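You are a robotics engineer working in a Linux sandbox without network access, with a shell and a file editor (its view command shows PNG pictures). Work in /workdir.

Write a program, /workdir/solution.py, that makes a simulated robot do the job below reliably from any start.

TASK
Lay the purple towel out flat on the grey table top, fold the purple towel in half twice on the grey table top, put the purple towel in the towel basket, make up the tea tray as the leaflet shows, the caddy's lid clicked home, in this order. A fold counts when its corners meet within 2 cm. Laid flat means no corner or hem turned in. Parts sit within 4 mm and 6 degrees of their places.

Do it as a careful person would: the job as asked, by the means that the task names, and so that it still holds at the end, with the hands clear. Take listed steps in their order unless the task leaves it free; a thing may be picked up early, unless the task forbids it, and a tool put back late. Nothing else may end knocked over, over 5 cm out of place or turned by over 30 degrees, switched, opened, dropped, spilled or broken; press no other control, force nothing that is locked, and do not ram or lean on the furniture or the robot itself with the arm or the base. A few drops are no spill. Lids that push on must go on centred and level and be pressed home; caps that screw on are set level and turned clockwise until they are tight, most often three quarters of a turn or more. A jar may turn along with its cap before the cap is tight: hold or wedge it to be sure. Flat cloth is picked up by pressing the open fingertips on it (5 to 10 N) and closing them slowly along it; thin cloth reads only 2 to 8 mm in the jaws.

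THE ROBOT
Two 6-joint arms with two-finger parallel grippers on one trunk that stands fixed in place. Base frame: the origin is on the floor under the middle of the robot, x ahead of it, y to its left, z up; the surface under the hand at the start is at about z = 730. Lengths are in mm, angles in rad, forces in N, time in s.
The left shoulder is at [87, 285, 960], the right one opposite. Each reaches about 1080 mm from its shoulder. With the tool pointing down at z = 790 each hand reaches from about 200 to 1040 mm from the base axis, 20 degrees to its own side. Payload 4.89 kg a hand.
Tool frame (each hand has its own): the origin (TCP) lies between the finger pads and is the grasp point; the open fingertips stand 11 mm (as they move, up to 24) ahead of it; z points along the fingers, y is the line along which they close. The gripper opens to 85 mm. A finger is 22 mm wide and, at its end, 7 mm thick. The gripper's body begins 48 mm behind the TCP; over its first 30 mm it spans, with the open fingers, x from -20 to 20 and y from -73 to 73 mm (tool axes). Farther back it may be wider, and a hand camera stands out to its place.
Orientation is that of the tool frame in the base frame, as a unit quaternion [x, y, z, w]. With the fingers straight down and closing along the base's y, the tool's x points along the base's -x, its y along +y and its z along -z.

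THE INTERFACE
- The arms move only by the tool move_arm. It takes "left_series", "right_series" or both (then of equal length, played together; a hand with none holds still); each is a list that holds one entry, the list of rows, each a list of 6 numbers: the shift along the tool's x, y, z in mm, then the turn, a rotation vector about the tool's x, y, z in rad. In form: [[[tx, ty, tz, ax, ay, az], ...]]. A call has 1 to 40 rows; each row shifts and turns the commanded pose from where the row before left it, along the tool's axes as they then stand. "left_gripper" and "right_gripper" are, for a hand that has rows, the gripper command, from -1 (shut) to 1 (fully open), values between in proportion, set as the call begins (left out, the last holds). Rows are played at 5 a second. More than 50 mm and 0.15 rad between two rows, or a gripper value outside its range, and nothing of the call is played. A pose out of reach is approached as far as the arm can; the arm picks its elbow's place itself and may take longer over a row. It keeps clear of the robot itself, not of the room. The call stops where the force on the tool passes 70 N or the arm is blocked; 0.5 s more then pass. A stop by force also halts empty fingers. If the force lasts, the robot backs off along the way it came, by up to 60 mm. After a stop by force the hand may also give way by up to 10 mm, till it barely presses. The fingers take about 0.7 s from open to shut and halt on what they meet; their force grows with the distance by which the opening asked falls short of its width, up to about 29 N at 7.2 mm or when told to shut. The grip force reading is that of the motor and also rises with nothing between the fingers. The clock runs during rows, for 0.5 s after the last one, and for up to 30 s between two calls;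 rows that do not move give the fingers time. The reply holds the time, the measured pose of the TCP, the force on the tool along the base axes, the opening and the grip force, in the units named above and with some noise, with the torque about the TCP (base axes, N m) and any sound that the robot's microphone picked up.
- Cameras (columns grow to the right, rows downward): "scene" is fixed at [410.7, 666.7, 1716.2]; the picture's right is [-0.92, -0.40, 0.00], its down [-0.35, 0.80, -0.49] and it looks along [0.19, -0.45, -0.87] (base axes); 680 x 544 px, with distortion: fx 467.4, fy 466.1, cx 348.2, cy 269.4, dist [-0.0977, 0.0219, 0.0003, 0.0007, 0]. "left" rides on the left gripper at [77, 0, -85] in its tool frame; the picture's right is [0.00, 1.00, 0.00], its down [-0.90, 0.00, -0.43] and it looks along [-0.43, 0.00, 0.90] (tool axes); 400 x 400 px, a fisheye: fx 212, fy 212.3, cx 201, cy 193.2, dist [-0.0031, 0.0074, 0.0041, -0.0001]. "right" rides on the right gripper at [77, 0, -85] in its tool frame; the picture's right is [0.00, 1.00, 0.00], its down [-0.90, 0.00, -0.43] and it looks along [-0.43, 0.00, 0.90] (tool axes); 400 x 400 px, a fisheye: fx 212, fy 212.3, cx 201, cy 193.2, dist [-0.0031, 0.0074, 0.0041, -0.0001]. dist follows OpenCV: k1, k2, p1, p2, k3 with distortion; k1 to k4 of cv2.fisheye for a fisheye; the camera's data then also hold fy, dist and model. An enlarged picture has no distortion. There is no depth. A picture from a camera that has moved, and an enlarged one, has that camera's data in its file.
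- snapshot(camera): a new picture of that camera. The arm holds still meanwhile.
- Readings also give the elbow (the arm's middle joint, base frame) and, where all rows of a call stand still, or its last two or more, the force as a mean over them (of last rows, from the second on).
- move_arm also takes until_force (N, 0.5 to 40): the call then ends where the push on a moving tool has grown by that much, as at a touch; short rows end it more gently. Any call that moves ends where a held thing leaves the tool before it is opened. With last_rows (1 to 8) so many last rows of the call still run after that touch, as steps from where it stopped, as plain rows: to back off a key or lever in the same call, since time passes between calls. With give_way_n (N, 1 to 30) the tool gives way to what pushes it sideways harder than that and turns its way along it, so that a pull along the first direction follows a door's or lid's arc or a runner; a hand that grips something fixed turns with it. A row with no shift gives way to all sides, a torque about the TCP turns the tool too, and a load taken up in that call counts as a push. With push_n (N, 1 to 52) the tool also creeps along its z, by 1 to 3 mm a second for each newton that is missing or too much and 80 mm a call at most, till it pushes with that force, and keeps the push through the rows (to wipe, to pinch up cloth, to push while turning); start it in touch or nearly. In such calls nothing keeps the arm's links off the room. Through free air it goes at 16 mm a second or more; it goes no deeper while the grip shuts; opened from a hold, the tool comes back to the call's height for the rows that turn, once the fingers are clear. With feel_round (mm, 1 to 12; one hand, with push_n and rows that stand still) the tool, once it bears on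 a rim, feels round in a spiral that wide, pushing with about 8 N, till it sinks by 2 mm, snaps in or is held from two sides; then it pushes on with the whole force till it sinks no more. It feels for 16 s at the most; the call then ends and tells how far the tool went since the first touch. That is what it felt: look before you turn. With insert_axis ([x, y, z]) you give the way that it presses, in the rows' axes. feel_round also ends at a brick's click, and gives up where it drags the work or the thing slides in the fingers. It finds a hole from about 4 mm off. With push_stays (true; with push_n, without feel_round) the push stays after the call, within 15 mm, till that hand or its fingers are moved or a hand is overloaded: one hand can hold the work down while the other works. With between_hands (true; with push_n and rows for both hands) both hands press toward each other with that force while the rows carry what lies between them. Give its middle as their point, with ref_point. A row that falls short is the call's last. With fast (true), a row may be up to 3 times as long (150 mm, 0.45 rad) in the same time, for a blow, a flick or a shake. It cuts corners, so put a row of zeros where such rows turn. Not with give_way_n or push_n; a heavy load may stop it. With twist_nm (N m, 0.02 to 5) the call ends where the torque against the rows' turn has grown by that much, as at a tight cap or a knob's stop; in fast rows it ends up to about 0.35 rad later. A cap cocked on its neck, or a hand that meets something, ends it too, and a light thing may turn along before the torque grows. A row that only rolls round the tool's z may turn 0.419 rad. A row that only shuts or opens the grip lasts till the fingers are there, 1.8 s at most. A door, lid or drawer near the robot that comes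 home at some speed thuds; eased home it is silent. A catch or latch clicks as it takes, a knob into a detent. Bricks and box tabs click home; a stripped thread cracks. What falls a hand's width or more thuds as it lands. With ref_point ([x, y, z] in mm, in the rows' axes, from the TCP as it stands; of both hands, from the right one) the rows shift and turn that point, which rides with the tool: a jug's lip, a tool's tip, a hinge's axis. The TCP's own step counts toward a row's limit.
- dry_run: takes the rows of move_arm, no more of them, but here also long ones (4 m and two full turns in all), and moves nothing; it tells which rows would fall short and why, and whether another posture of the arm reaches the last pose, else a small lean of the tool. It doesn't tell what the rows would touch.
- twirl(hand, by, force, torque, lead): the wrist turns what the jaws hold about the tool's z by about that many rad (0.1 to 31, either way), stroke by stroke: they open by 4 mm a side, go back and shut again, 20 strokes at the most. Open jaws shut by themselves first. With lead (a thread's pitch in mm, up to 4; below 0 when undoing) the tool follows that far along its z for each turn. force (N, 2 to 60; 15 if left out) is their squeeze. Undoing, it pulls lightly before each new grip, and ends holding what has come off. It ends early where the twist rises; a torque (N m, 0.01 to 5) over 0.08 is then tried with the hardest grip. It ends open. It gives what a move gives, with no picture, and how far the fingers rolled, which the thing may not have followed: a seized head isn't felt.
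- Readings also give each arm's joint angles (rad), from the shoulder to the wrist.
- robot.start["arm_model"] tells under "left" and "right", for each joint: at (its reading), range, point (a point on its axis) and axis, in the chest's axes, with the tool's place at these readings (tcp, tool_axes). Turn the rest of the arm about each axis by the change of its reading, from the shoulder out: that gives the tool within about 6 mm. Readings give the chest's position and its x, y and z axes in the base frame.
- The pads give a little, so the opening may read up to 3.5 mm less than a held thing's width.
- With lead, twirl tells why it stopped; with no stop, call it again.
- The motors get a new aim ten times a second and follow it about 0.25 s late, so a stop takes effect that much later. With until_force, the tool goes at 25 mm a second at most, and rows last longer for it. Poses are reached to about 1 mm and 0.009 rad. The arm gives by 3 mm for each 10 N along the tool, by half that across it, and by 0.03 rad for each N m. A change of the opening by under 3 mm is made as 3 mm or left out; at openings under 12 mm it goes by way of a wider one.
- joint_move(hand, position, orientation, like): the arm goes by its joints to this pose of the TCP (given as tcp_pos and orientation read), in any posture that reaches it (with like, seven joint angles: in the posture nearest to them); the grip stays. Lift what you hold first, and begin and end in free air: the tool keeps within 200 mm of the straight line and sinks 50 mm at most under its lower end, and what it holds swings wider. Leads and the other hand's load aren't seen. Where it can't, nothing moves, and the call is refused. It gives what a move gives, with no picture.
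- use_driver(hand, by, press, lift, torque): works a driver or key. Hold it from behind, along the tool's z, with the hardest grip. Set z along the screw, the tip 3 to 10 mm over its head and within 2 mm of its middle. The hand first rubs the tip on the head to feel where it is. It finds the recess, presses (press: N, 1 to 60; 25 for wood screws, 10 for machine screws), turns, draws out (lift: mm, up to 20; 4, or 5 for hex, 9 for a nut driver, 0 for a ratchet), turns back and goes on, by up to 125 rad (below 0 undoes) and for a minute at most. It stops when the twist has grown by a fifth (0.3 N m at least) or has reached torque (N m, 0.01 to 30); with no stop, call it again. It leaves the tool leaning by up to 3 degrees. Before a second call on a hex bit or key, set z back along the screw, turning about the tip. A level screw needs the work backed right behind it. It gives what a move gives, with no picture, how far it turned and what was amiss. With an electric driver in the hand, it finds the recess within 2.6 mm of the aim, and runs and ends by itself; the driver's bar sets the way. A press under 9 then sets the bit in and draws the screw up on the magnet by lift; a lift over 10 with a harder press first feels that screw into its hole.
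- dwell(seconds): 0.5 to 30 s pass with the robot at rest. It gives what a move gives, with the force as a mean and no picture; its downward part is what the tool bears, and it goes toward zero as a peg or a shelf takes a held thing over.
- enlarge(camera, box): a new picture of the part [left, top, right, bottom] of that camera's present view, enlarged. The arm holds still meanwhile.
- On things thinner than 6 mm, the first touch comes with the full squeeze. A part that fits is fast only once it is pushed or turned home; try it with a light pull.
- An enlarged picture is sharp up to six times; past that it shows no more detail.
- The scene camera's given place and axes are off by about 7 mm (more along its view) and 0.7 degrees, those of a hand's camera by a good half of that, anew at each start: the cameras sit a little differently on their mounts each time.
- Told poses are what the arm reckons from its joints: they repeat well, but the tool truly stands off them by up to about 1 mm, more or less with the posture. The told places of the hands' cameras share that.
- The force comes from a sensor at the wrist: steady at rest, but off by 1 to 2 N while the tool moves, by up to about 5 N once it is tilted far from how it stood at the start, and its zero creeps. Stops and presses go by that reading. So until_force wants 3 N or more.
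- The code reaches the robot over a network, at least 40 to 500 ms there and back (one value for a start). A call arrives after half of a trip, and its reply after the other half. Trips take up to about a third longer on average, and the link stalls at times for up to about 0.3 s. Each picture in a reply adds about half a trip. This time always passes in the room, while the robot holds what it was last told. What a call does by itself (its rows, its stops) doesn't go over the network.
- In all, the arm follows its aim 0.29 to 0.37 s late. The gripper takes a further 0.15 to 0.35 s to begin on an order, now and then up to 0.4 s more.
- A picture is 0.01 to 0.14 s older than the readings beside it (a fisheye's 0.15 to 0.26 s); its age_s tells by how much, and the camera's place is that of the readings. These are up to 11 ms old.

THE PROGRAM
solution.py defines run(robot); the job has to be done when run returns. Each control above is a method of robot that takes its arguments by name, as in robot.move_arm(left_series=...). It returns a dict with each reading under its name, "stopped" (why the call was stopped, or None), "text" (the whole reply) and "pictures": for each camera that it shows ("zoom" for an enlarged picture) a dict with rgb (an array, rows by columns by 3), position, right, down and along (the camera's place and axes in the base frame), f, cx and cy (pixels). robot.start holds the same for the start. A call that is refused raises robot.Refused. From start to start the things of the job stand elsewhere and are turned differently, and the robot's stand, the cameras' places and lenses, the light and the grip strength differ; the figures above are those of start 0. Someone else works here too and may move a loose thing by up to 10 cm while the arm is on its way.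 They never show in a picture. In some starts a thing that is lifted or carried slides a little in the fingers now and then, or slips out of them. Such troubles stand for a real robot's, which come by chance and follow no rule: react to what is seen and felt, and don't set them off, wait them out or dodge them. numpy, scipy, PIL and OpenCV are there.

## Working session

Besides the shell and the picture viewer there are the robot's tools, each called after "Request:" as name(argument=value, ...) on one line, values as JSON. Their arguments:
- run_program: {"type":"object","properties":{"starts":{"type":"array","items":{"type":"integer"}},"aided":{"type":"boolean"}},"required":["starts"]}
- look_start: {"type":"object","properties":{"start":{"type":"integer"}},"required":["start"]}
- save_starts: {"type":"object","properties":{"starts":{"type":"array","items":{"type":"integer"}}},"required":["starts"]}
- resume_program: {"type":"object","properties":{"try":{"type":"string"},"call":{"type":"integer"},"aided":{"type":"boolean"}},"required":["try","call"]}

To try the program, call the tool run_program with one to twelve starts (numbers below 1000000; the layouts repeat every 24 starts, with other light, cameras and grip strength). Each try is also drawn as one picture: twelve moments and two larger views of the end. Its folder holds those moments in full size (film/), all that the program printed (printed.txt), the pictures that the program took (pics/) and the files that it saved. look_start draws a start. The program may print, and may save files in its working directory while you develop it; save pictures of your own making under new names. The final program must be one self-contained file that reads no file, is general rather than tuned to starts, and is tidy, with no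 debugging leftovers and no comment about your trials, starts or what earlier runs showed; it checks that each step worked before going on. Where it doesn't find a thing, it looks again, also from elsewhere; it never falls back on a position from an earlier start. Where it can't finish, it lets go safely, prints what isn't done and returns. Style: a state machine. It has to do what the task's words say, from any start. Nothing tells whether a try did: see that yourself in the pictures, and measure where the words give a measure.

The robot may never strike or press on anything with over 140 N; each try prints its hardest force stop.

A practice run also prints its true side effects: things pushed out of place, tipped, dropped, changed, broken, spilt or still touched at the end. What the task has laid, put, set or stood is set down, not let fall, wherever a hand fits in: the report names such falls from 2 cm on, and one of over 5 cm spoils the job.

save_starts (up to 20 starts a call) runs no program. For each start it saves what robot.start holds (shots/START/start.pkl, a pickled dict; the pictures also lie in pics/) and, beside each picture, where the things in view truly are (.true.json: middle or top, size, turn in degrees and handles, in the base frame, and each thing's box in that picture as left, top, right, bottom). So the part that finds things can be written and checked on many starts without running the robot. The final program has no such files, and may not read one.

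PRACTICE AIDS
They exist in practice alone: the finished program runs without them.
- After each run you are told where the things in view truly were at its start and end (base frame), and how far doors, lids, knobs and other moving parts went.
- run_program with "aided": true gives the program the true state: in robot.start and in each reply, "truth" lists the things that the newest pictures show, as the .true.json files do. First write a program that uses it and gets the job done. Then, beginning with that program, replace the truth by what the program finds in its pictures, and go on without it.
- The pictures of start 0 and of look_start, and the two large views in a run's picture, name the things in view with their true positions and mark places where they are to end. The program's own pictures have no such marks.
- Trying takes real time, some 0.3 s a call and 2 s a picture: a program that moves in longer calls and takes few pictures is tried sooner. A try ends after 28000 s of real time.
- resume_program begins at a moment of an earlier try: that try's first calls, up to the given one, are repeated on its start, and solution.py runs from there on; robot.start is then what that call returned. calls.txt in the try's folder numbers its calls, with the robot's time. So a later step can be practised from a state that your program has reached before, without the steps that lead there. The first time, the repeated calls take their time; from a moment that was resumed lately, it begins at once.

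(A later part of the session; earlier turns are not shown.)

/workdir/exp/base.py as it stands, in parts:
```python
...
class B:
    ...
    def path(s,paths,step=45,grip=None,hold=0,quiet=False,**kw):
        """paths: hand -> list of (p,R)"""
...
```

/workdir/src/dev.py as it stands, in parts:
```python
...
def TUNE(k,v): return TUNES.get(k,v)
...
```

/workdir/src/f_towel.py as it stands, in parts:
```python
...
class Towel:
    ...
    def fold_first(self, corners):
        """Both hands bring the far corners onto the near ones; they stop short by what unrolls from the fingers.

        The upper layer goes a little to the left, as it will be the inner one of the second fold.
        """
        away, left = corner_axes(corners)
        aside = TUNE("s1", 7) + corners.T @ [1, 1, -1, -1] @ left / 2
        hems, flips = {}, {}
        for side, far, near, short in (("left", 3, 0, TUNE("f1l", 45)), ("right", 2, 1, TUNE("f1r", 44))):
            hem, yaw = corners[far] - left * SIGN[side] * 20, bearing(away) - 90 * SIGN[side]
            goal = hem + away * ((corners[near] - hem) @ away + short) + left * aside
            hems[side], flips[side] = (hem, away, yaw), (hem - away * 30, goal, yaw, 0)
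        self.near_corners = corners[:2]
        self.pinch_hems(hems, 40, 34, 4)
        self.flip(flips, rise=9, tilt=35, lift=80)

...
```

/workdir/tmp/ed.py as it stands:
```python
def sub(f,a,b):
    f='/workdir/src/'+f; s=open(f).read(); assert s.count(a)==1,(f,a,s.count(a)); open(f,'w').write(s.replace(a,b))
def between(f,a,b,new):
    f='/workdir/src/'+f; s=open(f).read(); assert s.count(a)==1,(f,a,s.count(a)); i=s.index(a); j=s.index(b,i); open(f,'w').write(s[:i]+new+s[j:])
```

View /workdir/tmp/a.png

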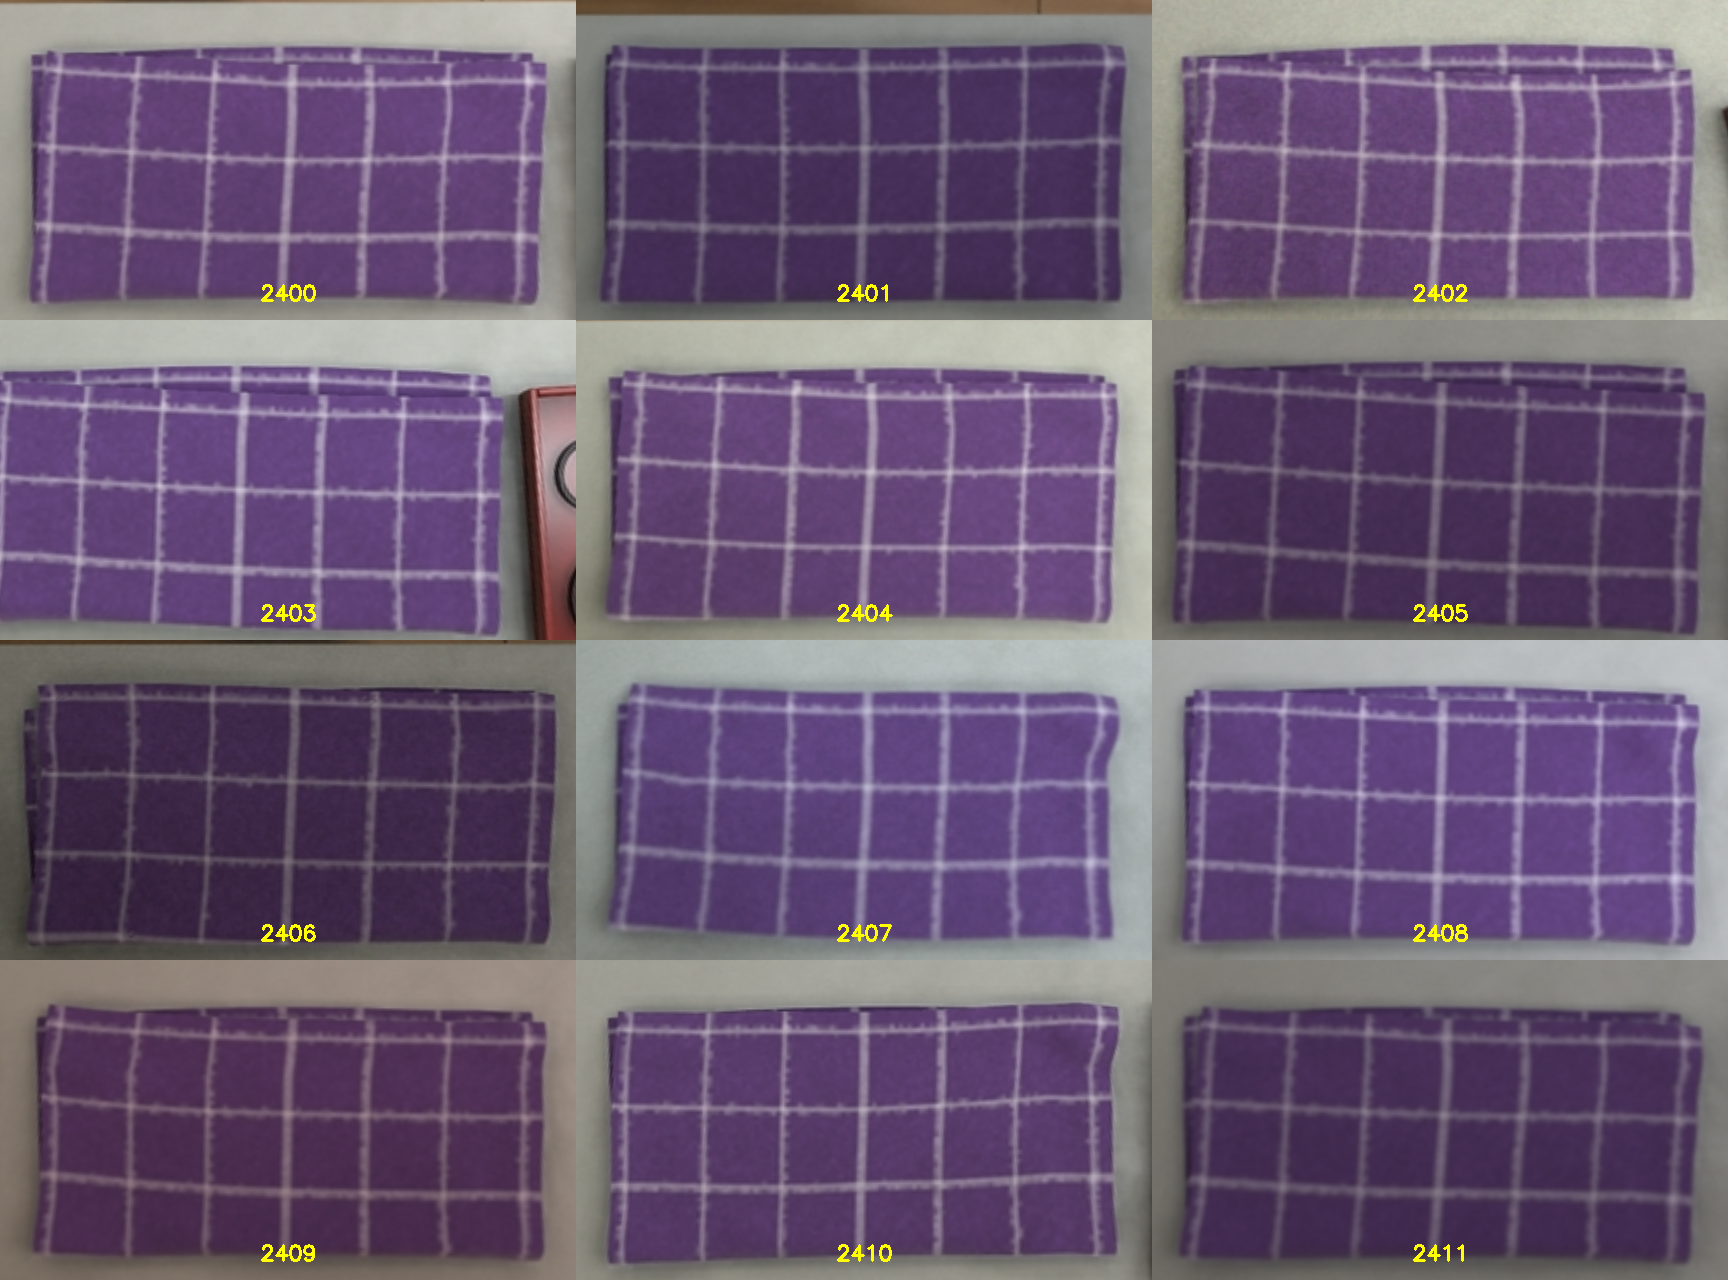

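```bash
cd /workdir; python3 - <<'E'
import sys; sys.path.insert(0,'tmp')
from ed import *
sub('f_towel.py','TUNE("f1l", 45)','TUNE("f1l", 42)'); sub('f_towel.py','TUNE("f1r", 44)','TUNE("f1r", 47)')
E
cat src/e_parts.py
```

```text
# --------------------------------------------------------------------- parts

class Mover:
    """Takes parts from one place to another."""

    # Parts are carried low, but with room to slide down in the fingers.
    HEADROOM = 25.0

    def __init__(self, rig, world):
        self.rig, self.world = rig, world
        self.holding = None
        self.held_width = 0.0

    def locate(self, move, askew):
        """Take a part's exact place from a picture made on the way to it, unless it lies too askew for that."""
        rig, part, side = self.rig, move.part, move.side
        hover = backed_off(move.grasp.at(part.place), LIFT)
        rig.make_way(side, hover)
        rig.travel({side: hover}, grip=move.grasp.opening, wait=3)
        view = rig.picture(side, part.place[:3] + UP * 25, 110 if part.kind == "teapot" else 70)
        sightings = spot(view, part.kind, part.place, 16)
        found = sightings[0][0] if sightings else confirm(view, part.kind, part.place)
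        if found is None:
            KEEP_FAIL(view, part.kind, part.place)
            if askew:
                return
            raise Trouble(f"the {part.kind} is not where it was")
        if part.kind not in UNROUND:
            found[3] = part.place[3]
        turn, part.place = abs(wrap(found[3] - part.place[3])), found
        if turn > 12:
            self.world.misses.pop()
            raise Replan(f"the {part.kind} is turned otherwise than was thought")

    def pick(self, move):
        rig, part, side = self.rig, move.part, move.side
        build, askew = BUILDS[part.kind], bool(self.world.missed_yaws(part.kind, part.place))
        self.world.misses.append((part.kind, part.place, move.grasp.at(part.place)[3]))
        for _ in range(2):
            self.locate(move, askew)
            pose = move.grasp.at(part.place)
            rig.go(side, backed_off(pose, 55), wait=2)
            still = confirm(rig.picture(side, part.place[:3] + UP * 25, 70), part.kind, part.place, 6)
            if askew or still is not None and distance(still, part.place) < 3:
                break
            NOTE("SECOND LOOK", part.kind, None if still is None else still[:2] - part.place[:2])
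        if rig.go(side, pose, until_force=6) and np.linalg.norm(rig.pose(side)[:3] - pose[:3]) > (20 if askew else 3):
            rig.go(side, backed_off(rig.pose(side), 50))
            raise Trouble(f"the fingers met something on the way to the {part.kind}")
        # The fingers centre the part between them; in the other directions it stays as they meet it.
        miss, closing = rig.pose(side)[:3] - pose[:3], tool_axes(pose)[:, 1]
        pose = shifted(pose, miss - closing * (miss @ closing))
        rig.grip([side], 0, wait=5)
        width = rig.width(side)
        if not (build.fills(width) or part.kind == "sweet" and 20 < width < 32 or askew and width > 3):
            raise Trouble(f"the {part.kind} is not properly between the fingers")
        self.world.misses.pop()
        move.grasp = replace(move.grasp, pose=carried(pose, part.place, np.zeros(4)))
        self.holding, self.held_width = move, width if askew else build.width
        rig.go(side, shifted(pose, UP * 20), speed=60)
        if part.kind == "sweet" and distance(part.place, self.world.seat(LEAFLET[-1])) < 15:
            rig.go(side, self.beside_handle(shifted(pose, UP * 20)), speed=60)
        self.check_hold()

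    def check_hold(self):
        move, width = self.holding, self.rig.width(self.holding.side)
        as_taken = BUILDS[move.part.kind].fills(width) or abs(width - self.held_width) < 2
        if not as_taken or self.rig.squeeze(move.side) < 8:
            raise Slip(f"the {move.part.kind} has slid in the fingers")

    def beside_handle(self, pose):
        """The teapot's handle overhangs the sweet's place; this pose is next to that and clear of it."""
        return shifted(pose, turned((0, -20, 0), self.world.tray[3]))

    def passing_height(self, move, pose, discs):
        """The least height of the tool at which hand and part clear what is under a pose."""
        place = carried(np.zeros(6), move.grasp.pose, pose)[:4]
        part = Part(move.part.kind, place).discs()
        part[:, 3] = place[2]
        hull = pose[:3] + gripper_points(BUILDS[move.part.kind].width) @ tool_axes(pose).T
        own = np.concatenate([part, np.insert(hull, 2, 0, axis=1)])
        apart = np.linalg.norm(own[:, None, :2] - discs[:, :2], axis=-1) - own[:, None, 2] - discs[:, 2]
        rises = (discs[:, 3] + self.HEADROOM - own[:, None, 3])[apart < 20]
        return pose[2] + rises.max(initial=TABLE_Z + self.HEADROOM - place[2])

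    def way(self, move, goal):
        """A way for the held part to a pose, round what is on the table or closely over it."""
        world, arm = self.world, self.rig.arms[move.side]
        start, goal = self.rig.pose(move.side), arm.unwound(goal)
        discs, length = world.discs(without=move.part), distance(start, goal)
        aside = np.array([*turned(unit(goal[:2] - start[:2]), 90), 0, 0, 0, 0])
        ways = []
        for bulge in ticks(min(length / 2, 240), 60):
            shares = np.linspace(0, 1, int((length + abs(bulge) + abs(goal[3] - start[3])) / 25) + 2)
            poses = start + np.outer(shares, goal - start) + np.outer(np.sin(np.pi * shares) * bulge, aside)
            heights = np.array([self.passing_height(move, pose, discs) for pose in poses])
            heights[-1] = max(heights[-1], goal[2])
            along = np.cumsum(np.linalg.norm(np.diff(poses[:, :2], axis=0, prepend=poses[:1, :2]), axis=1))
            poses[:, 2] = (heights - np.maximum(np.abs(along[:, None] - along) - 12, 0)).max(1)
            inside = poses[1:-1, :3]
            if abs(bulge) < 1 or (all(map(arm.reaches, poses[1:-1])) and (world.border_gap(inside) > 90).all()):
                ways.append((np.maximum(poses[:, 2] - move.grasp.pose[2] - TABLE_Z - 20, 0).sum(), list(poses)))
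        return min(ways, key=lambda way: way[0])[1]

    def above(self, move, place):
        """The pose in which the part hangs over a place."""
        pose = move.grasp.at(place)
        clear = self.passing_height(move, pose, self.world.discs(without=move.part))
        return with_height(pose, max(clear, pose[2] + 45, move.grasp.pose[2] + TABLE_Z + 60))

    def carry(self, move):
        """Bring the part to its target. True if it is held aside, so that the camera sees past it."""
        pose = self.above(move, move.target)
        peek = next((each for each in (peeking(pose, PEEK), peeking(pose, PEEK / 2))
                     if not pose[4] and self.rig.arms[move.side].reaches(each)), pose)
        way = self.way(move, peek)
        NOTE("way", [int(p[2] - move.grasp.pose[2] - TABLE_Z) for p in way])
        self.rig.make_way(move.side, *way)
        self.rig.go(move.side, *way, speed=150, wait=3)
        self.check_hold()
        return peek is not pose

    def touch_down(self, side, pose, start=22.0):
        """Lower a part from above a pose until it touches. Gives how far above the pose that was."""
        rig = self.rig
        rig.go(side, shifted(pose, UP * start), speed=120)
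        heights = [*np.arange(start - 4, 8, -4), *np.arange(7.5, -12, -1.5)]
        if not rig.go(side, *[shifted(pose, UP * height) for height in heights], until_force=4):
            raise Trouble("the part found nothing to stand on")
        return rig.pose(side)[2] - pose[2]

    def tip_in(self, side, pose, foot):
        """Put the far edge of the teapot's foot into its ring first, so that the ring guides it."""
        rig, far = self.rig, at_height(unit(foot[:2] - pose[:2]), 0.0)
        edge = foot + far * 28
        turn = rotation(np.cross(UP, far) * np.radians(7))
        tipped = pose_from(edge + turn @ (pose[:3] - edge), turn @ tool_axes(pose))
        early = self.touch_down(side, shifted(tipped, -far * 3), 24)
        lift = UP * (early + 0.8)
        rig.go(side, shifted(tipped, far + lift), shifted(pose, far + lift), speed=10)
        NOTE("tipped", early, rig.force(side))
        if not rig.go(side, shifted(pose, far * 0.3 + lift), shifted(pose, far * 0.3 - UP * 8), speed=7, until_force=4):
            raise Trouble("the part found nothing to stand on")
        return rig.pose(side)[2] - pose[2]

    def lower_into(self, move, step, place, start):
        """Lower the held part into its socket. On the rim, try aside, first where the rim pushes it."""
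        rig, side = self.rig, move.side
        pose, unloaded = move.grasp.at(place), rig.force(side)
        if step.kind == "teapot":
            early = self.tip_in(side, pose, place[:3])
        else:
            early = self.touch_down(side, pose, start)
        NOTE("seated", step.kind, early)
        if early < step.slack or early > step.rim + 2.5:
            return early < step.slack

        def sinks():
            rig.grip([side], 0, wait=6, push_n=5)
            NOTE("pecked", turned(rig.pose(side)[:3] - pose[:3], -pose[3]), turned(rig.force(side) - unloaded, -pose[3]))
            return rig.pose(side)[2] - pose[2] < step.slack

        if sinks():
            return True
        pushed = bearing(rig.force(side) - unloaded)
        for angle in pushed + np.array([0, 60, -60, 180, 120, -120]):
            over = with_height(pose, pose[2] + step.rim + 1.5)
            rig.go(side, with_height(rig.pose(side), over[2]), shifted(over, at_height(heading(angle) * 2.2, 0.0)), speed=30)
            if sinks():
                return True
        return False

    def release(self, move, place):
        rig, side = self.rig, move.side
        rig.grip([side], max(openings(move.part.kind)[1], rig.width(side) + 6), wait=4)
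        self.holding = None
        move.part.place = np.array(place)
        pose = rig.pose(side)
        clear = backed_off(pose, 30) if move.part.kind == "teapot" else shifted(pose, UP * 30)
        rig.go(side, clear, speed=80)
        rig.go(side, with_height(clear, rig.SAFE_Z))

    def park(self, move):
        """Set a part on a bare spot of the table."""
        self.pick(move)
        if self.carry(move):
            view = self.rig.picture(move.side, move.target[:3], 80)
            if view.share("plain", move.target[:3] + ring(0, 34, 0, 60)) < 0.6:
                raise Trouble("the spot for a part is no longer free")
        self.set_down(move, move.target)

    def set_down(self, move, place):
        pose, height = move.grasp.at(place), self.rig.pose(move.side)[2]
        self.rig.go(move.side, with_height(pose, height))
        self.touch_down(move.side, pose, min(60, height - pose[2]))
        self.release(move, place)

    def stand_up(self, move):
        """Lift a part that lies on its side, turn it upright and set it down on the same spot."""
        part = move.part
        self.pick(move)
        lying, move.grasp = move.grasp, move.grasp.stood_up(part.kind)
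        part.kind = upright(part.kind)
        self.rig.go(move.side, *[shifted(grasp.at(part.place), UP * 32) for grasp in (lying, move.grasp)], wait=3)
        self.check_hold()
        self.set_down(move, part.place)

    def put_back(self):
        """Set a part that is still held back where it came from; it may hang lower than it did."""
        rig, move = self.rig, self.holding
        if move:
            rig.grip([move.side], 0, wait=4)
        if move and rig.width(move.side) > 1.5:
            if distance(rig.pose(move.side), move.grasp.at(move.part.place)) > 5:
                way = self.way(move, self.above(move, move.part.place))
                rig.go(move.side, *[shifted(pose, UP * 20) for pose in way], speed=120)
            self.set_down(move, move.part.place)
        self.holding = None

    def seat(self, move, step):
        """Set a part into its place on the tray."""
        rig, side = self.rig, move.side
        self.pick(move)
        self.carry(move)
        socket = np.array([*move.target[:2], TABLE_Z + step.socket_z, self.world.tray[3]])
        view = rig.picture(side, socket[:3] + UP * SHAPES[step.socket].outline[0, :, 2].mean(),
                           100 if step.kind == "sweet" else 65)
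        socket = confirm(view, step.socket, socket, 5)
        if socket is None:
            raise Trouble(f"the place for the {step.kind} is not where it was")
        NOTE("socket", step.socket, socket[:2] - move.target[:2])
        nearer = unit(move.target[:2] - socket[:2]) * min(step.play, distance(move.target, socket))
        place = np.array([*(socket[:2] + nearer), *move.target[2:]])
        pose, snaps = move.grasp.at(place), rig.snaps
        way_in = [with_height(pose, rig.pose(side)[2])]
        if step.kind == "sweet":
            beside = self.beside_handle(shifted(pose, UP * 17))
            way_in = [with_height(beside, rig.pose(side)[2]), beside, shifted(pose, UP * 17)]
        rig.go(side, way_in[0], wait=3)
        if way_in[1:] and rig.go(side, *way_in[1:], until_force=4):
            raise Trouble("the sweet met something on its way under the handle")
        if not self.lower_into(move, step, place, {"strainer": 42, "sweet": 17}.get(step.kind, 24)):
            rig.go(side, *way_in[::-1], speed=60)
            self.put_back()
            raise Replan(f"the {step.kind} does not go into its place")
        if step.kind == "outer lid":
            self.press_home(side, snaps)
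            NOTE("pressed", rig.pose(side)[2] - pose[2], rig.snaps - snaps)
        self.release(move, place)

    def press_home(self, side, snaps):
        """Press the held lid down until the microphone has heard more than so many snaps."""
        for options in ({"push_n": 25}, {"push_n": 32, "feel_round": 3}):
            self.rig.grip([side], 0, wait=6, **options)
            if self.rig.snaps > snaps:
                return
        raise Trouble("the caddy's lid did not click")

    def slide_tray(self, shift):
        """Pull the empty tray sideways by its wall."""
        rig, world = self.rig, self.world
        side = rig.nearer(world.tray)
        quarter = max(range(4), key=lambda each: heading(world.tray[3] + 90 * each)[1] * shift)
        outward = world.tray[3] + 90 * quarter
        wall = at_height(world.tray[:2] + heading(outward) * (TRAY_HALF[quarter % 2] - 2), TABLE_Z + 13.5)
        pose = tip_pose(wall, 4, wrap(outward - 90, 180))
        rig.make_way(side, pose)
        rig.travel({side: shifted(pose, UP * 40)}, grip=22)
        if rig.go(side, pose, until_force=6):
            raise Trouble("the fingers met something on the way to the tray's wall")
        rig.grip([side], 0, wait=5)
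        if not 1 < rig.width(side) < 9:
            raise Trouble("the tray's wall is not between the fingers")
        rig.go(side, shifted(pose, (0, shift, 1)), speed=50)
        rig.grip([side], 22)
        rig.go(side, shifted(rig.pose(side), UP * 40))
        world.set_tray(world.tray + [0, shift, 0, 0])
```

```bash
cd /workdir; cat src/d_plan.py; sed -n 80,300p src/c_survey.py
```

```text
# ------------------------------------------------------------------ planning

LIFT = 115.0
PEEK = 55.0
UNROUND = ("teapot", "sweet", *LYING)


@dataclass
class Grasp:
    """A way to hold a part: the tool's pose with the part at the origin."""

    pose: np.ndarray
    steady: bool
    cost: float = 0.0
    opening: float = FULL_OPEN

    def at(self, place):
        return carried(self.pose, np.zeros(4), place)

    def stood_up(self, kind):
        """This hold on a lying part, once the part has been turned onto its foot."""
        turn = rotation([0, -np.pi / 2, 0])
        foot = np.array([LYING[kind][1][0][0], 0, BUILDS[kind].tip_z])
        return replace(self, pose=pose_from(turn @ (self.pose[:3] - foot), turn @ tool_axes(self.pose)))


@dataclass
class Move:
    part: Part
    side: str
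    grasp: Grasp
    target: np.ndarray


def grasps(kind):
    """All ways to hold a kind of part. Only steady ones serve to seat it or to stand it up."""
    build, found = BUILDS[kind], []
    if kind == "teapot":
        # It is wider than the jaws: they pinch its sloping shoulder, best opposite to the handle.
        for direction, flip in product((-135, *range(-50, 150, 15)), (1, -1)):
            tip = at_height(heading(direction) * 34, build.tip_z)
            found.append(Grasp(tip_pose(tip, build.width, direction - 90 * flip, 0, 28 * flip), True,
                               15 * abs(heading(direction + 5)[0])))
        return found
    if kind in LYING:
        for yaw, askew, lean, roll in product((0, 180), (0, 20, -20), range(-45, 46, 15), (0, 25, -25)):
            steady = not (askew or roll) and lean == (45 if yaw else -45)
            pose = tip_pose((8 * steady, 0, build.tip_z), build.width, yaw + askew, lean, roll)
            found.append(Grasp(backed_off(pose, -9), steady, abs(lean) + abs(roll) + 2 * abs(askew)))
        return found
    yaws = (0, 180, 20, -20, 160, 200, 35, -35, 145, 215) if kind == "sweet" else range(0, 360, 15)
    for yaw, lean in product(yaws, (0, 15, -15, 25, -25, 35, -35, 45, -45)):
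        # The low corner of a leaning fingertip takes the place of its middle.
        sine = np.sin(np.radians(lean))
        tip = at_height(heading(yaw) * 6 * np.sign(lean), build.tip_z + 11 * abs(sine))
        askew = abs(wrap(yaw, 180)) if kind == "sweet" else 0
        for offset in ((-22, 0) if kind == "sweet" and not askew else (0,)):
            steady = not lean and (kind != "sweet" or offset < 0)
            found.append(Grasp(tip_pose(tip + [offset, 0, 0], build.width, yaw, lean), steady,
                               abs(lean) + 1.5 * askew + 5 * (offset < 0)))
    return found


def peeking(pose, length):
    """The pose moved on until the camera, rather than the held part, is over the same spot."""
    return shifted(pose, at_height(heading(pose[3]) * length, 0.0))


def first(candidates):
    return next(filter(None, candidates), None)


def anywhere(points):
    """The distance of points from a region that is empty."""
    return np.full(len(points), np.inf)


def openings(kind):
    """How wide the jaws open to take a part and to let go of it."""
    width = BUILDS[kind].width
    taking, leaving = {"teapot": (20, 14), "sweet": (36, 7)}.get(kind, (22, 11))
    return min(width + taking, FULL_OPEN), width + leaving


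class Planner:
    """Chooses the hand, the grasp and the spot for moving a part."""

    def __init__(self, rig, world):
        self.rig, self.world = rig, world

    def _cost(self, side, pose, width, discs, picking):
        """What a pose costs, or None if it is out of reach or too tight."""
        arm = self.rig.arms[side]
        above = [shifted(pose, UP * LIFT)] + [backed_off(pose, LIFT)] * picking
        if not all(arm.reaches(each) for each in (pose, *above)):
            return None
        approach = (0, 25, 60) if picking and pose[4:].any() else (0,)
        gap = min(self.world.clearance(discs, backed_off(pose, back), width) for back in approach)
        return None if gap < 3 + 2 * picking else 0.08 * abs(arm.posture(pose)[2]) - 1.5 * min(gap, 18)

    def picks(self, part, place, discs, steady_only):
        """The ways to take a part from a place as (cost, hand, grasp), cheapest first.

        A part that was missed there may lie askew: wider jaws take it from another side, and only to set it down.
        """
        found, missed = [], self.world.missed_yaws(part.kind, place)
        widths = openings(part.kind)
        if missed and part.kind != "teapot":
            if steady_only:
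                return []
            widths = (min(widths[0] + 20, FULL_OPEN), *widths)
        for side, grasp in product(SIDES, grasps(part.kind)):
            pose = grasp.at(place)
            repeats = sum(abs(wrap(pose[3] - yaw, 180)) < 35 for yaw in missed)
            for narrower, width in enumerate(widths if grasp.steady or not steady_only else ()):
                cost = self._cost(side, pose, width, discs, True)
                if cost is not None:
                    found.append((cost + grasp.cost + 15 * narrower + 40 * repeats, side, replace(grasp, opening=width)))
                    break
        return sorted(found, key=lambda pick: pick[0])

    def _best_move(self, part, picks, target, discs, peek=0.0):
        """The cheapest pick that can put the part on a target and reach beyond it; round parts may turn."""
        round_part = part.kind not in UNROUND
        moves, tried = [], set()
        for pick_cost, side, grasp in picks:
            if round_part and (side, grasp.pose[4]) in tried:
                continue
            tried.add((side, grasp.pose[4]))
            for yaw in np.arange(0, 360, 10) if round_part else [target[3]]:
                place = np.array([*target[:3], yaw])
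                pose = grasp.at(place)
                cost = self._cost(side, pose, openings(part.kind)[1], discs, False)
                if cost is not None and self.rig.arms[side].reaches(peeking(shifted(pose, UP * LIFT), peek)):
                    turn = abs(wrap(yaw - part.place[3]))
                    moves.append((pick_cost + cost + 0.02 * turn, Move(part, side, grasp, place)))
            if moves and (round_part or len(moves) > 3):
                break
        return min(moves, key=lambda move: move[0], default=(0, None))[1]

    def to_seat(self, part, seat, start=None):
        """The move that seats a part or, if it lies on its side, stands it up on the spot."""
        discs, start = self.world.discs(without=part), part.place if start is None else start
        picks = self.picks(part, start, discs, True)
        if part.kind not in LYING:
            return self._best_move(part, picks, seat, discs, PEEK)
        for _, side, grasp in picks:
            if self._cost(side, grasp.stood_up(part.kind).at(start), openings(part.kind)[1], discs, False) is not None:
                return Move(part, side, grasp, start)
        return None

    def to_spot(self, part, keep_out=anywhere, seat=None):
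        """A move to bare table, outside a region; if a seat is given, to where it is one move away."""
        world = self.world
        discs = world.discs(without=part)
        picks = first(self.picks(part, part.place, world.discs(part, give), False) for give in (0, 15, 35)) or []
        grid = np.mgrid[world.front:world.front + 500:20, world.right:world.left:20]
        spots = grid.reshape(2, -1).T
        radius = 2 + max(np.hypot(x, y) + reach for x, y, reach, _ in BUILDS[part.kind].discs)
        room = world.room(discs, spots) - radius
        usable = (room > (12 if part.kind == "teapot" else 30)) & (keep_out(spots) > radius)
        tray_arm = self.rig.arms[self.rig.nearer(world.tray)]
        stretch = np.linalg.norm(spots - tray_arm.base[:2], axis=1)
        passed = np.rint((np.linspace(part.place[:2], spots, 12) - spots[0]) / 20).astype(int)
        blocked = (room[np.ravel_multi_index(passed.T, grid.shape[1:], mode="clip")] < 0).mean(1)
        costs = (np.linalg.norm(spots - part.place[:2], axis=1) * (0.3 + blocked) - 2 * np.minimum(room, 48)
                 + 250 * (stretch > 880) + np.maximum(stretch - 780, 0))
        turns = sorted(range(-180, 180, 20), key=abs) if part.kind in UNROUND else [0]
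        reach = {side: self.rig.arms[side].base[:2] for _, side, _ in picks}
        tried = []
        for spot_ in spots[usable][np.argsort(costs[usable])]:
            if (all(distance(spot_, base) > 1050 for base in reach.values())
                    or any(distance(spot_, other) < 35 for other in tried)):
                continue
            tried.append(spot_)
            for turn in turns:
                target = np.array([*spot_, TABLE_Z, part.place[3] + turn])
                move = self._best_move(part, picks[:40], target, discs)
                if move and (seat is None or self.to_seat(part, seat, move.target)):
                    return move
            if len(tried) > 80:
                break
        return None

    def away_from(self, part, keep_out=anywhere):
        """A move that takes one of a part's nearest neighbours away from it."""
        def gap(points):
            return np.minimum(keep_out(points), np.linalg.norm(points - part.place[:2], axis=1) - 150)

        others = [other for other in self.world.loose_parts() if 0 < distance(other.place, part.place) < 150]
        return first(self.to_spot(other, gap) for other in sorted(others, key=lambda other: distance(other.place, part.place)))


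                for place, score in spot(view, kind, at_height(target, z), 250, 2):
                    if 0 < place[0] - world.front < 570 and world.right < place[1] < world.left:
                        found.append((score, kind, place))
        return sorted(found, key=lambda sighting: -sighting[0])

    def calibrate(self, side, sightings):
        """Learn how a camera sits on its hand by seeing one part from several sides."""
        arm = self.rig.arms[side]
        stations = [(0, 0, 0, 875), (90, 40, -60, 875), (150, 20, 50, 875), (-90, 0, 0, 875), (-60, 30, 0, 1040)]

        def poses(place):
            found = []
            for yaw, x, y, z in stations:
                choices = (np.array([*(place[:2] + turned((x + dx, y + dy), yaw)), z, yaw, 0, 0])
                           for dx, dy in ((0, 0), (0, 70), (0, -70), (70, 0), (70, 70), (70, -70)))
                found += [pose for pose in choices if arm.reaches(pose)][:1]
            return found

        ranked = sorted((sighting for sighting in sightings if sighting[0] > 0.45),
                        key=lambda sighting: -len(poses(sighting[2])))
        for _, kind, place in ranked[:3]:
            seen = []
            for pose in poses(place):
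                self.rig.make_way(side, pose)
                self.rig.travel({side: pose}, wait=3)
                middle = place[:3] + UP * SHAPES[kind].outline[0, :, 2].mean()
                view = View(self.rig.picture(side, middle, 60).picture)
                fitted, score, depth = view.fit(SHAPES[kind], place, 20, depth_span=12)
                if score > 0.25:
                    point = at_height(fitted, middle[2])
                    seen.append((view, point + unit(point - view.position) * depth))
            if len(seen) >= 3:
                mount, misfit = self._solve_mount(seen, middle[2])
                if misfit < 3:
                    self.rig.mounts[side] = mount
                    self.calibrated.add(side)
                    return
        raise Trouble(f"the {side} camera could not be calibrated")

    @staticmethod
    def _solve_mount(seen, z):
        def misfits(unknowns):
            mount, point = unknowns[:6], at_height(unknowns[6:], z)
            parts = [mount[:3] / 4.0, mount[3:] / 0.45]
            for view, sighted in seen:
                measured = (sighted - view.position) @ view.axes
                expected = ((point - view.position) @ view.axes - mount[:3]) @ rotation(np.radians(mount[3:]))
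                far = np.linalg.norm(expected)
                parts += [(unit(measured) * far - expected) / 0.4, [(np.linalg.norm(measured) / far - 1) / 0.012]]
            return np.concatenate(parts)

        result = least_squares(misfits, [0] * 6 + list(seen[0][1][:2]), loss="soft_l1")
        return result.x[:6], np.abs(result.fun[6:]).max()

    def survey(self):
        """Find the tray, the basket, the towel and all loose parts. Gives the kinds not found."""
        world, shots = self.world, []
        if world.front is None:
            self.find_table()
        for nudge, least_score in ((0, 0.36), (90, 0.26)):
            shots += self.sweep(nudge)
            for side in set(SIDES) - self.calibrated:
                self.learn_grey(side, shots)
            for side in set(SIDES) - self.calibrated:
                self.calibrate(side, self.candidates(shots, self.ROUND_KINDS))
            missing = self._read(shots, least_score)
            if not missing:
                break
        if {"leaflet", "tray", "basket"} & set(missing):
            raise Trouble("not found: " + ", ".join(missing))
        return missing

    def _read(self, shots, least_score):
        world = self.world
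        world.leaflet = self.find_leaflet(shots)
        if world.leaflet is None:
            return ["leaflet"]
        trays = self.candidates(shots, ["tray"])
        baskets = self.candidates(shots, ["basket"]) or self.candidates(shots, ["full basket"])
        NOTE("trays", [round(t[0], 2) for t in trays], "baskets", [round(t[0], 2) for t in baskets])
        if not (trays and baskets):
            return ["basket" if trays else "tray"]
        tray = trays[0][2]
        if world.top_parts():
            # With its rings covered, the tray looks the same either way round.
            tray[3] = world.tray[3] + wrap(tray[3] - world.tray[3], 180)
        world.set_tray(tray)
        world.basket = baskets[0][2]
        outlines = [towel_outline(self.rig.view(side, picture), target, TABLE_Z + 8, world.tray)[0]
                    for side, picture, target in shots]
        world.towel = max((outline for outline in outlines if outline is not None), key=area, default=None)
        world.parts = [part for part in world.parts if part.step is not None]
        wanted = [step.kind for step in LEAFLET if not world.seated(step)]
        for lying, on_tray in product((False, True), repeat=2):
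            kinds = [kind for kind in LYING if upright(kind) in wanted] if lying else set(wanted)
            for score, kind, place in self.candidates(shots, kinds, TABLE_Z + TRAY_FLOOR * on_tray):
                if (upright(kind) in wanted and score > least_score + 0.14 * (on_tray or lying)
                        and (box_gap(place, world.tray, world.tray[3], TRAY_HALF) < 0) == on_tray
                        and all(distance(place, part.place) > 36 for part in world.parts)):
                    world.parts.append(Part(kind, place))
                    wanted.remove(upright(kind))
        return wanted + ["towel"] * (world.towel is None)

    def measure(self, kind, place):
        """The exact place of the tray or the basket, from a close look."""
        view = self.rig.look(self.rig.nearer(place), place, 170, 310)
        found = confirm(view, kind, place, 12, 3)
        if found is None:
            raise Trouble(f"the {kind} is not where it was")
        return found

    def measure_tray(self):
        self.world.set_tray(self.measure("tray rim", self.world.tray))

    def check_seat(self, part):
        """See that a part which nothing covers sits in its place; if not, it counts as loose again."""
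        rig, world, seat = self.rig, self.world, part.place
        view = rig.picture(rig.nearer(world.tray), seat[:3] + UP * 25, 115 if part.kind == "teapot" else 70)
        found = confirm(view, part.kind, seat, 8, 8 * (part.kind == "sweet"))
        KEEP_PART(view, part, seat, found)
        if found is None:
            world.parts.remove(part)
            raise Trouble(f"the {part.kind} is not in its place")
        if part.kind == "teapot":
            found[3] = teapot_yaw(view, found) or found[3]
        askew = abs(wrap(found[3] - seat[3]))
        NOTE("check", part.kind, found[:2] - seat[:2], askew)
        # What is still off after being set anew is most likely an error of measure.
        if distance(found, seat) > 3.9 + self.reseated[part.step] or askew > 5 + self.reseated[part.step] / 2:
            self.reseated[part.step] += 1
            part.place, part.step = found, None
            raise Replan(f"the {part.kind} sits too far off its place")
```

```bash
cd /workdir && ls && ls src && wc -l src/* && cat final.py && awk 'length>120{print FILENAME": "FNR": "length}' src/*.py
```

```text
bak
exp
final.py
mk.sh
pics
res.sh
runs
shots
solution.py
src
start0
tmp
a2_view.py
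a3_things.py
a4_world.py
a_geometry.py
b_rig.py
c_survey.py
d_plan.py
dev.py
e_parts.py
f_towel.py
g_job.py
   218 src/a2_view.py
   224 src/a3_things.py
    94 src/a4_world.py
   152 src/a_geometry.py
   224 src/b_rig.py
   213 src/c_survey.py
   193 src/d_plan.py
   130 src/dev.py
   279 src/e_parts.py
   536 src/f_towel.py
   231 src/g_job.py
  2494 total
"""build the hook-free solution from src"""
import ast,glob,re,sys
files=sorted(glob.glob('/workdir/src/[a-z]*_*.py'),key=lambda f:f.split('/')[-1].split('_')[0])
s=''.join(open(f).read().rstrip('\n')+'\n\n\n' for f in files).rstrip('\n')+'\n'
HOOKS={'NOTE','KEEP','KEEP_PART','KEEP_FAIL','STATE','FLIP_SLIP'}
drop=set()
for n in ast.walk(ast.parse(s)):
    if isinstance(n,ast.Expr) and isinstance(n.value,ast.Call) and getattr(n.value.func,'id','') in HOOKS \
       or isinstance(n,ast.If) and 'JUDGED' in ast.unparse(n.test):
        drop|=set(range(n.lineno,n.end_lineno+1))
s=''.join(l for i,l in enumerate(s.splitlines(True),1) if i not in drop)
s=re.sub(r'TUNE\("\w+", ([-\d.]+)\)',r'\1',s)
s=s.replace('    def run(self, state="survey"):\n','    def run(self):\n        state = "survey"\n')
assert not re.search(r'NOTE|KEEP|STATE|TRACE|JUDGED|FLIP_SLIP|TUNE|truth',s)
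open(sys.argv[1] if sys.argv[1:] else '/workdir/solution.py','w').write(s)
src/d_plan.py: 118: 121
src/d_plan.py: 191: 127
src/dev.py: 13: 130
src/dev.py: 31: 365
src/dev.py: 36: 161
src/dev.py: 38: 264
src/dev.py: 46: 129
src/dev.py: 50: 143
src/dev.py: 54: 165
src/dev.py: 57: 130
src/dev.py: 58: 158
src/dev.py: 60: 222
src/dev.py: 61: 126
src/dev.py: 77: 142
src/dev.py: 85: 126
src/dev.py: 87: 188
src/dev.py: 105: 139
src/dev.py: 112: 127
src/dev.py: 115: 165
src/dev.py: 130: 154
src/e_parts.py: 160: 121
src/e_parts.py: 168: 125
src/f_towel.py: 171: 122
src/f_towel.py: 195: 122
src/f_towel.py: 216: 121
src/f_towel.py: 285: 124
src/f_towel.py: 321: 121
src/f_towel.py: 394: 122
src/g_job.py: 196: 121
src/g_job.py: 199: 130
```

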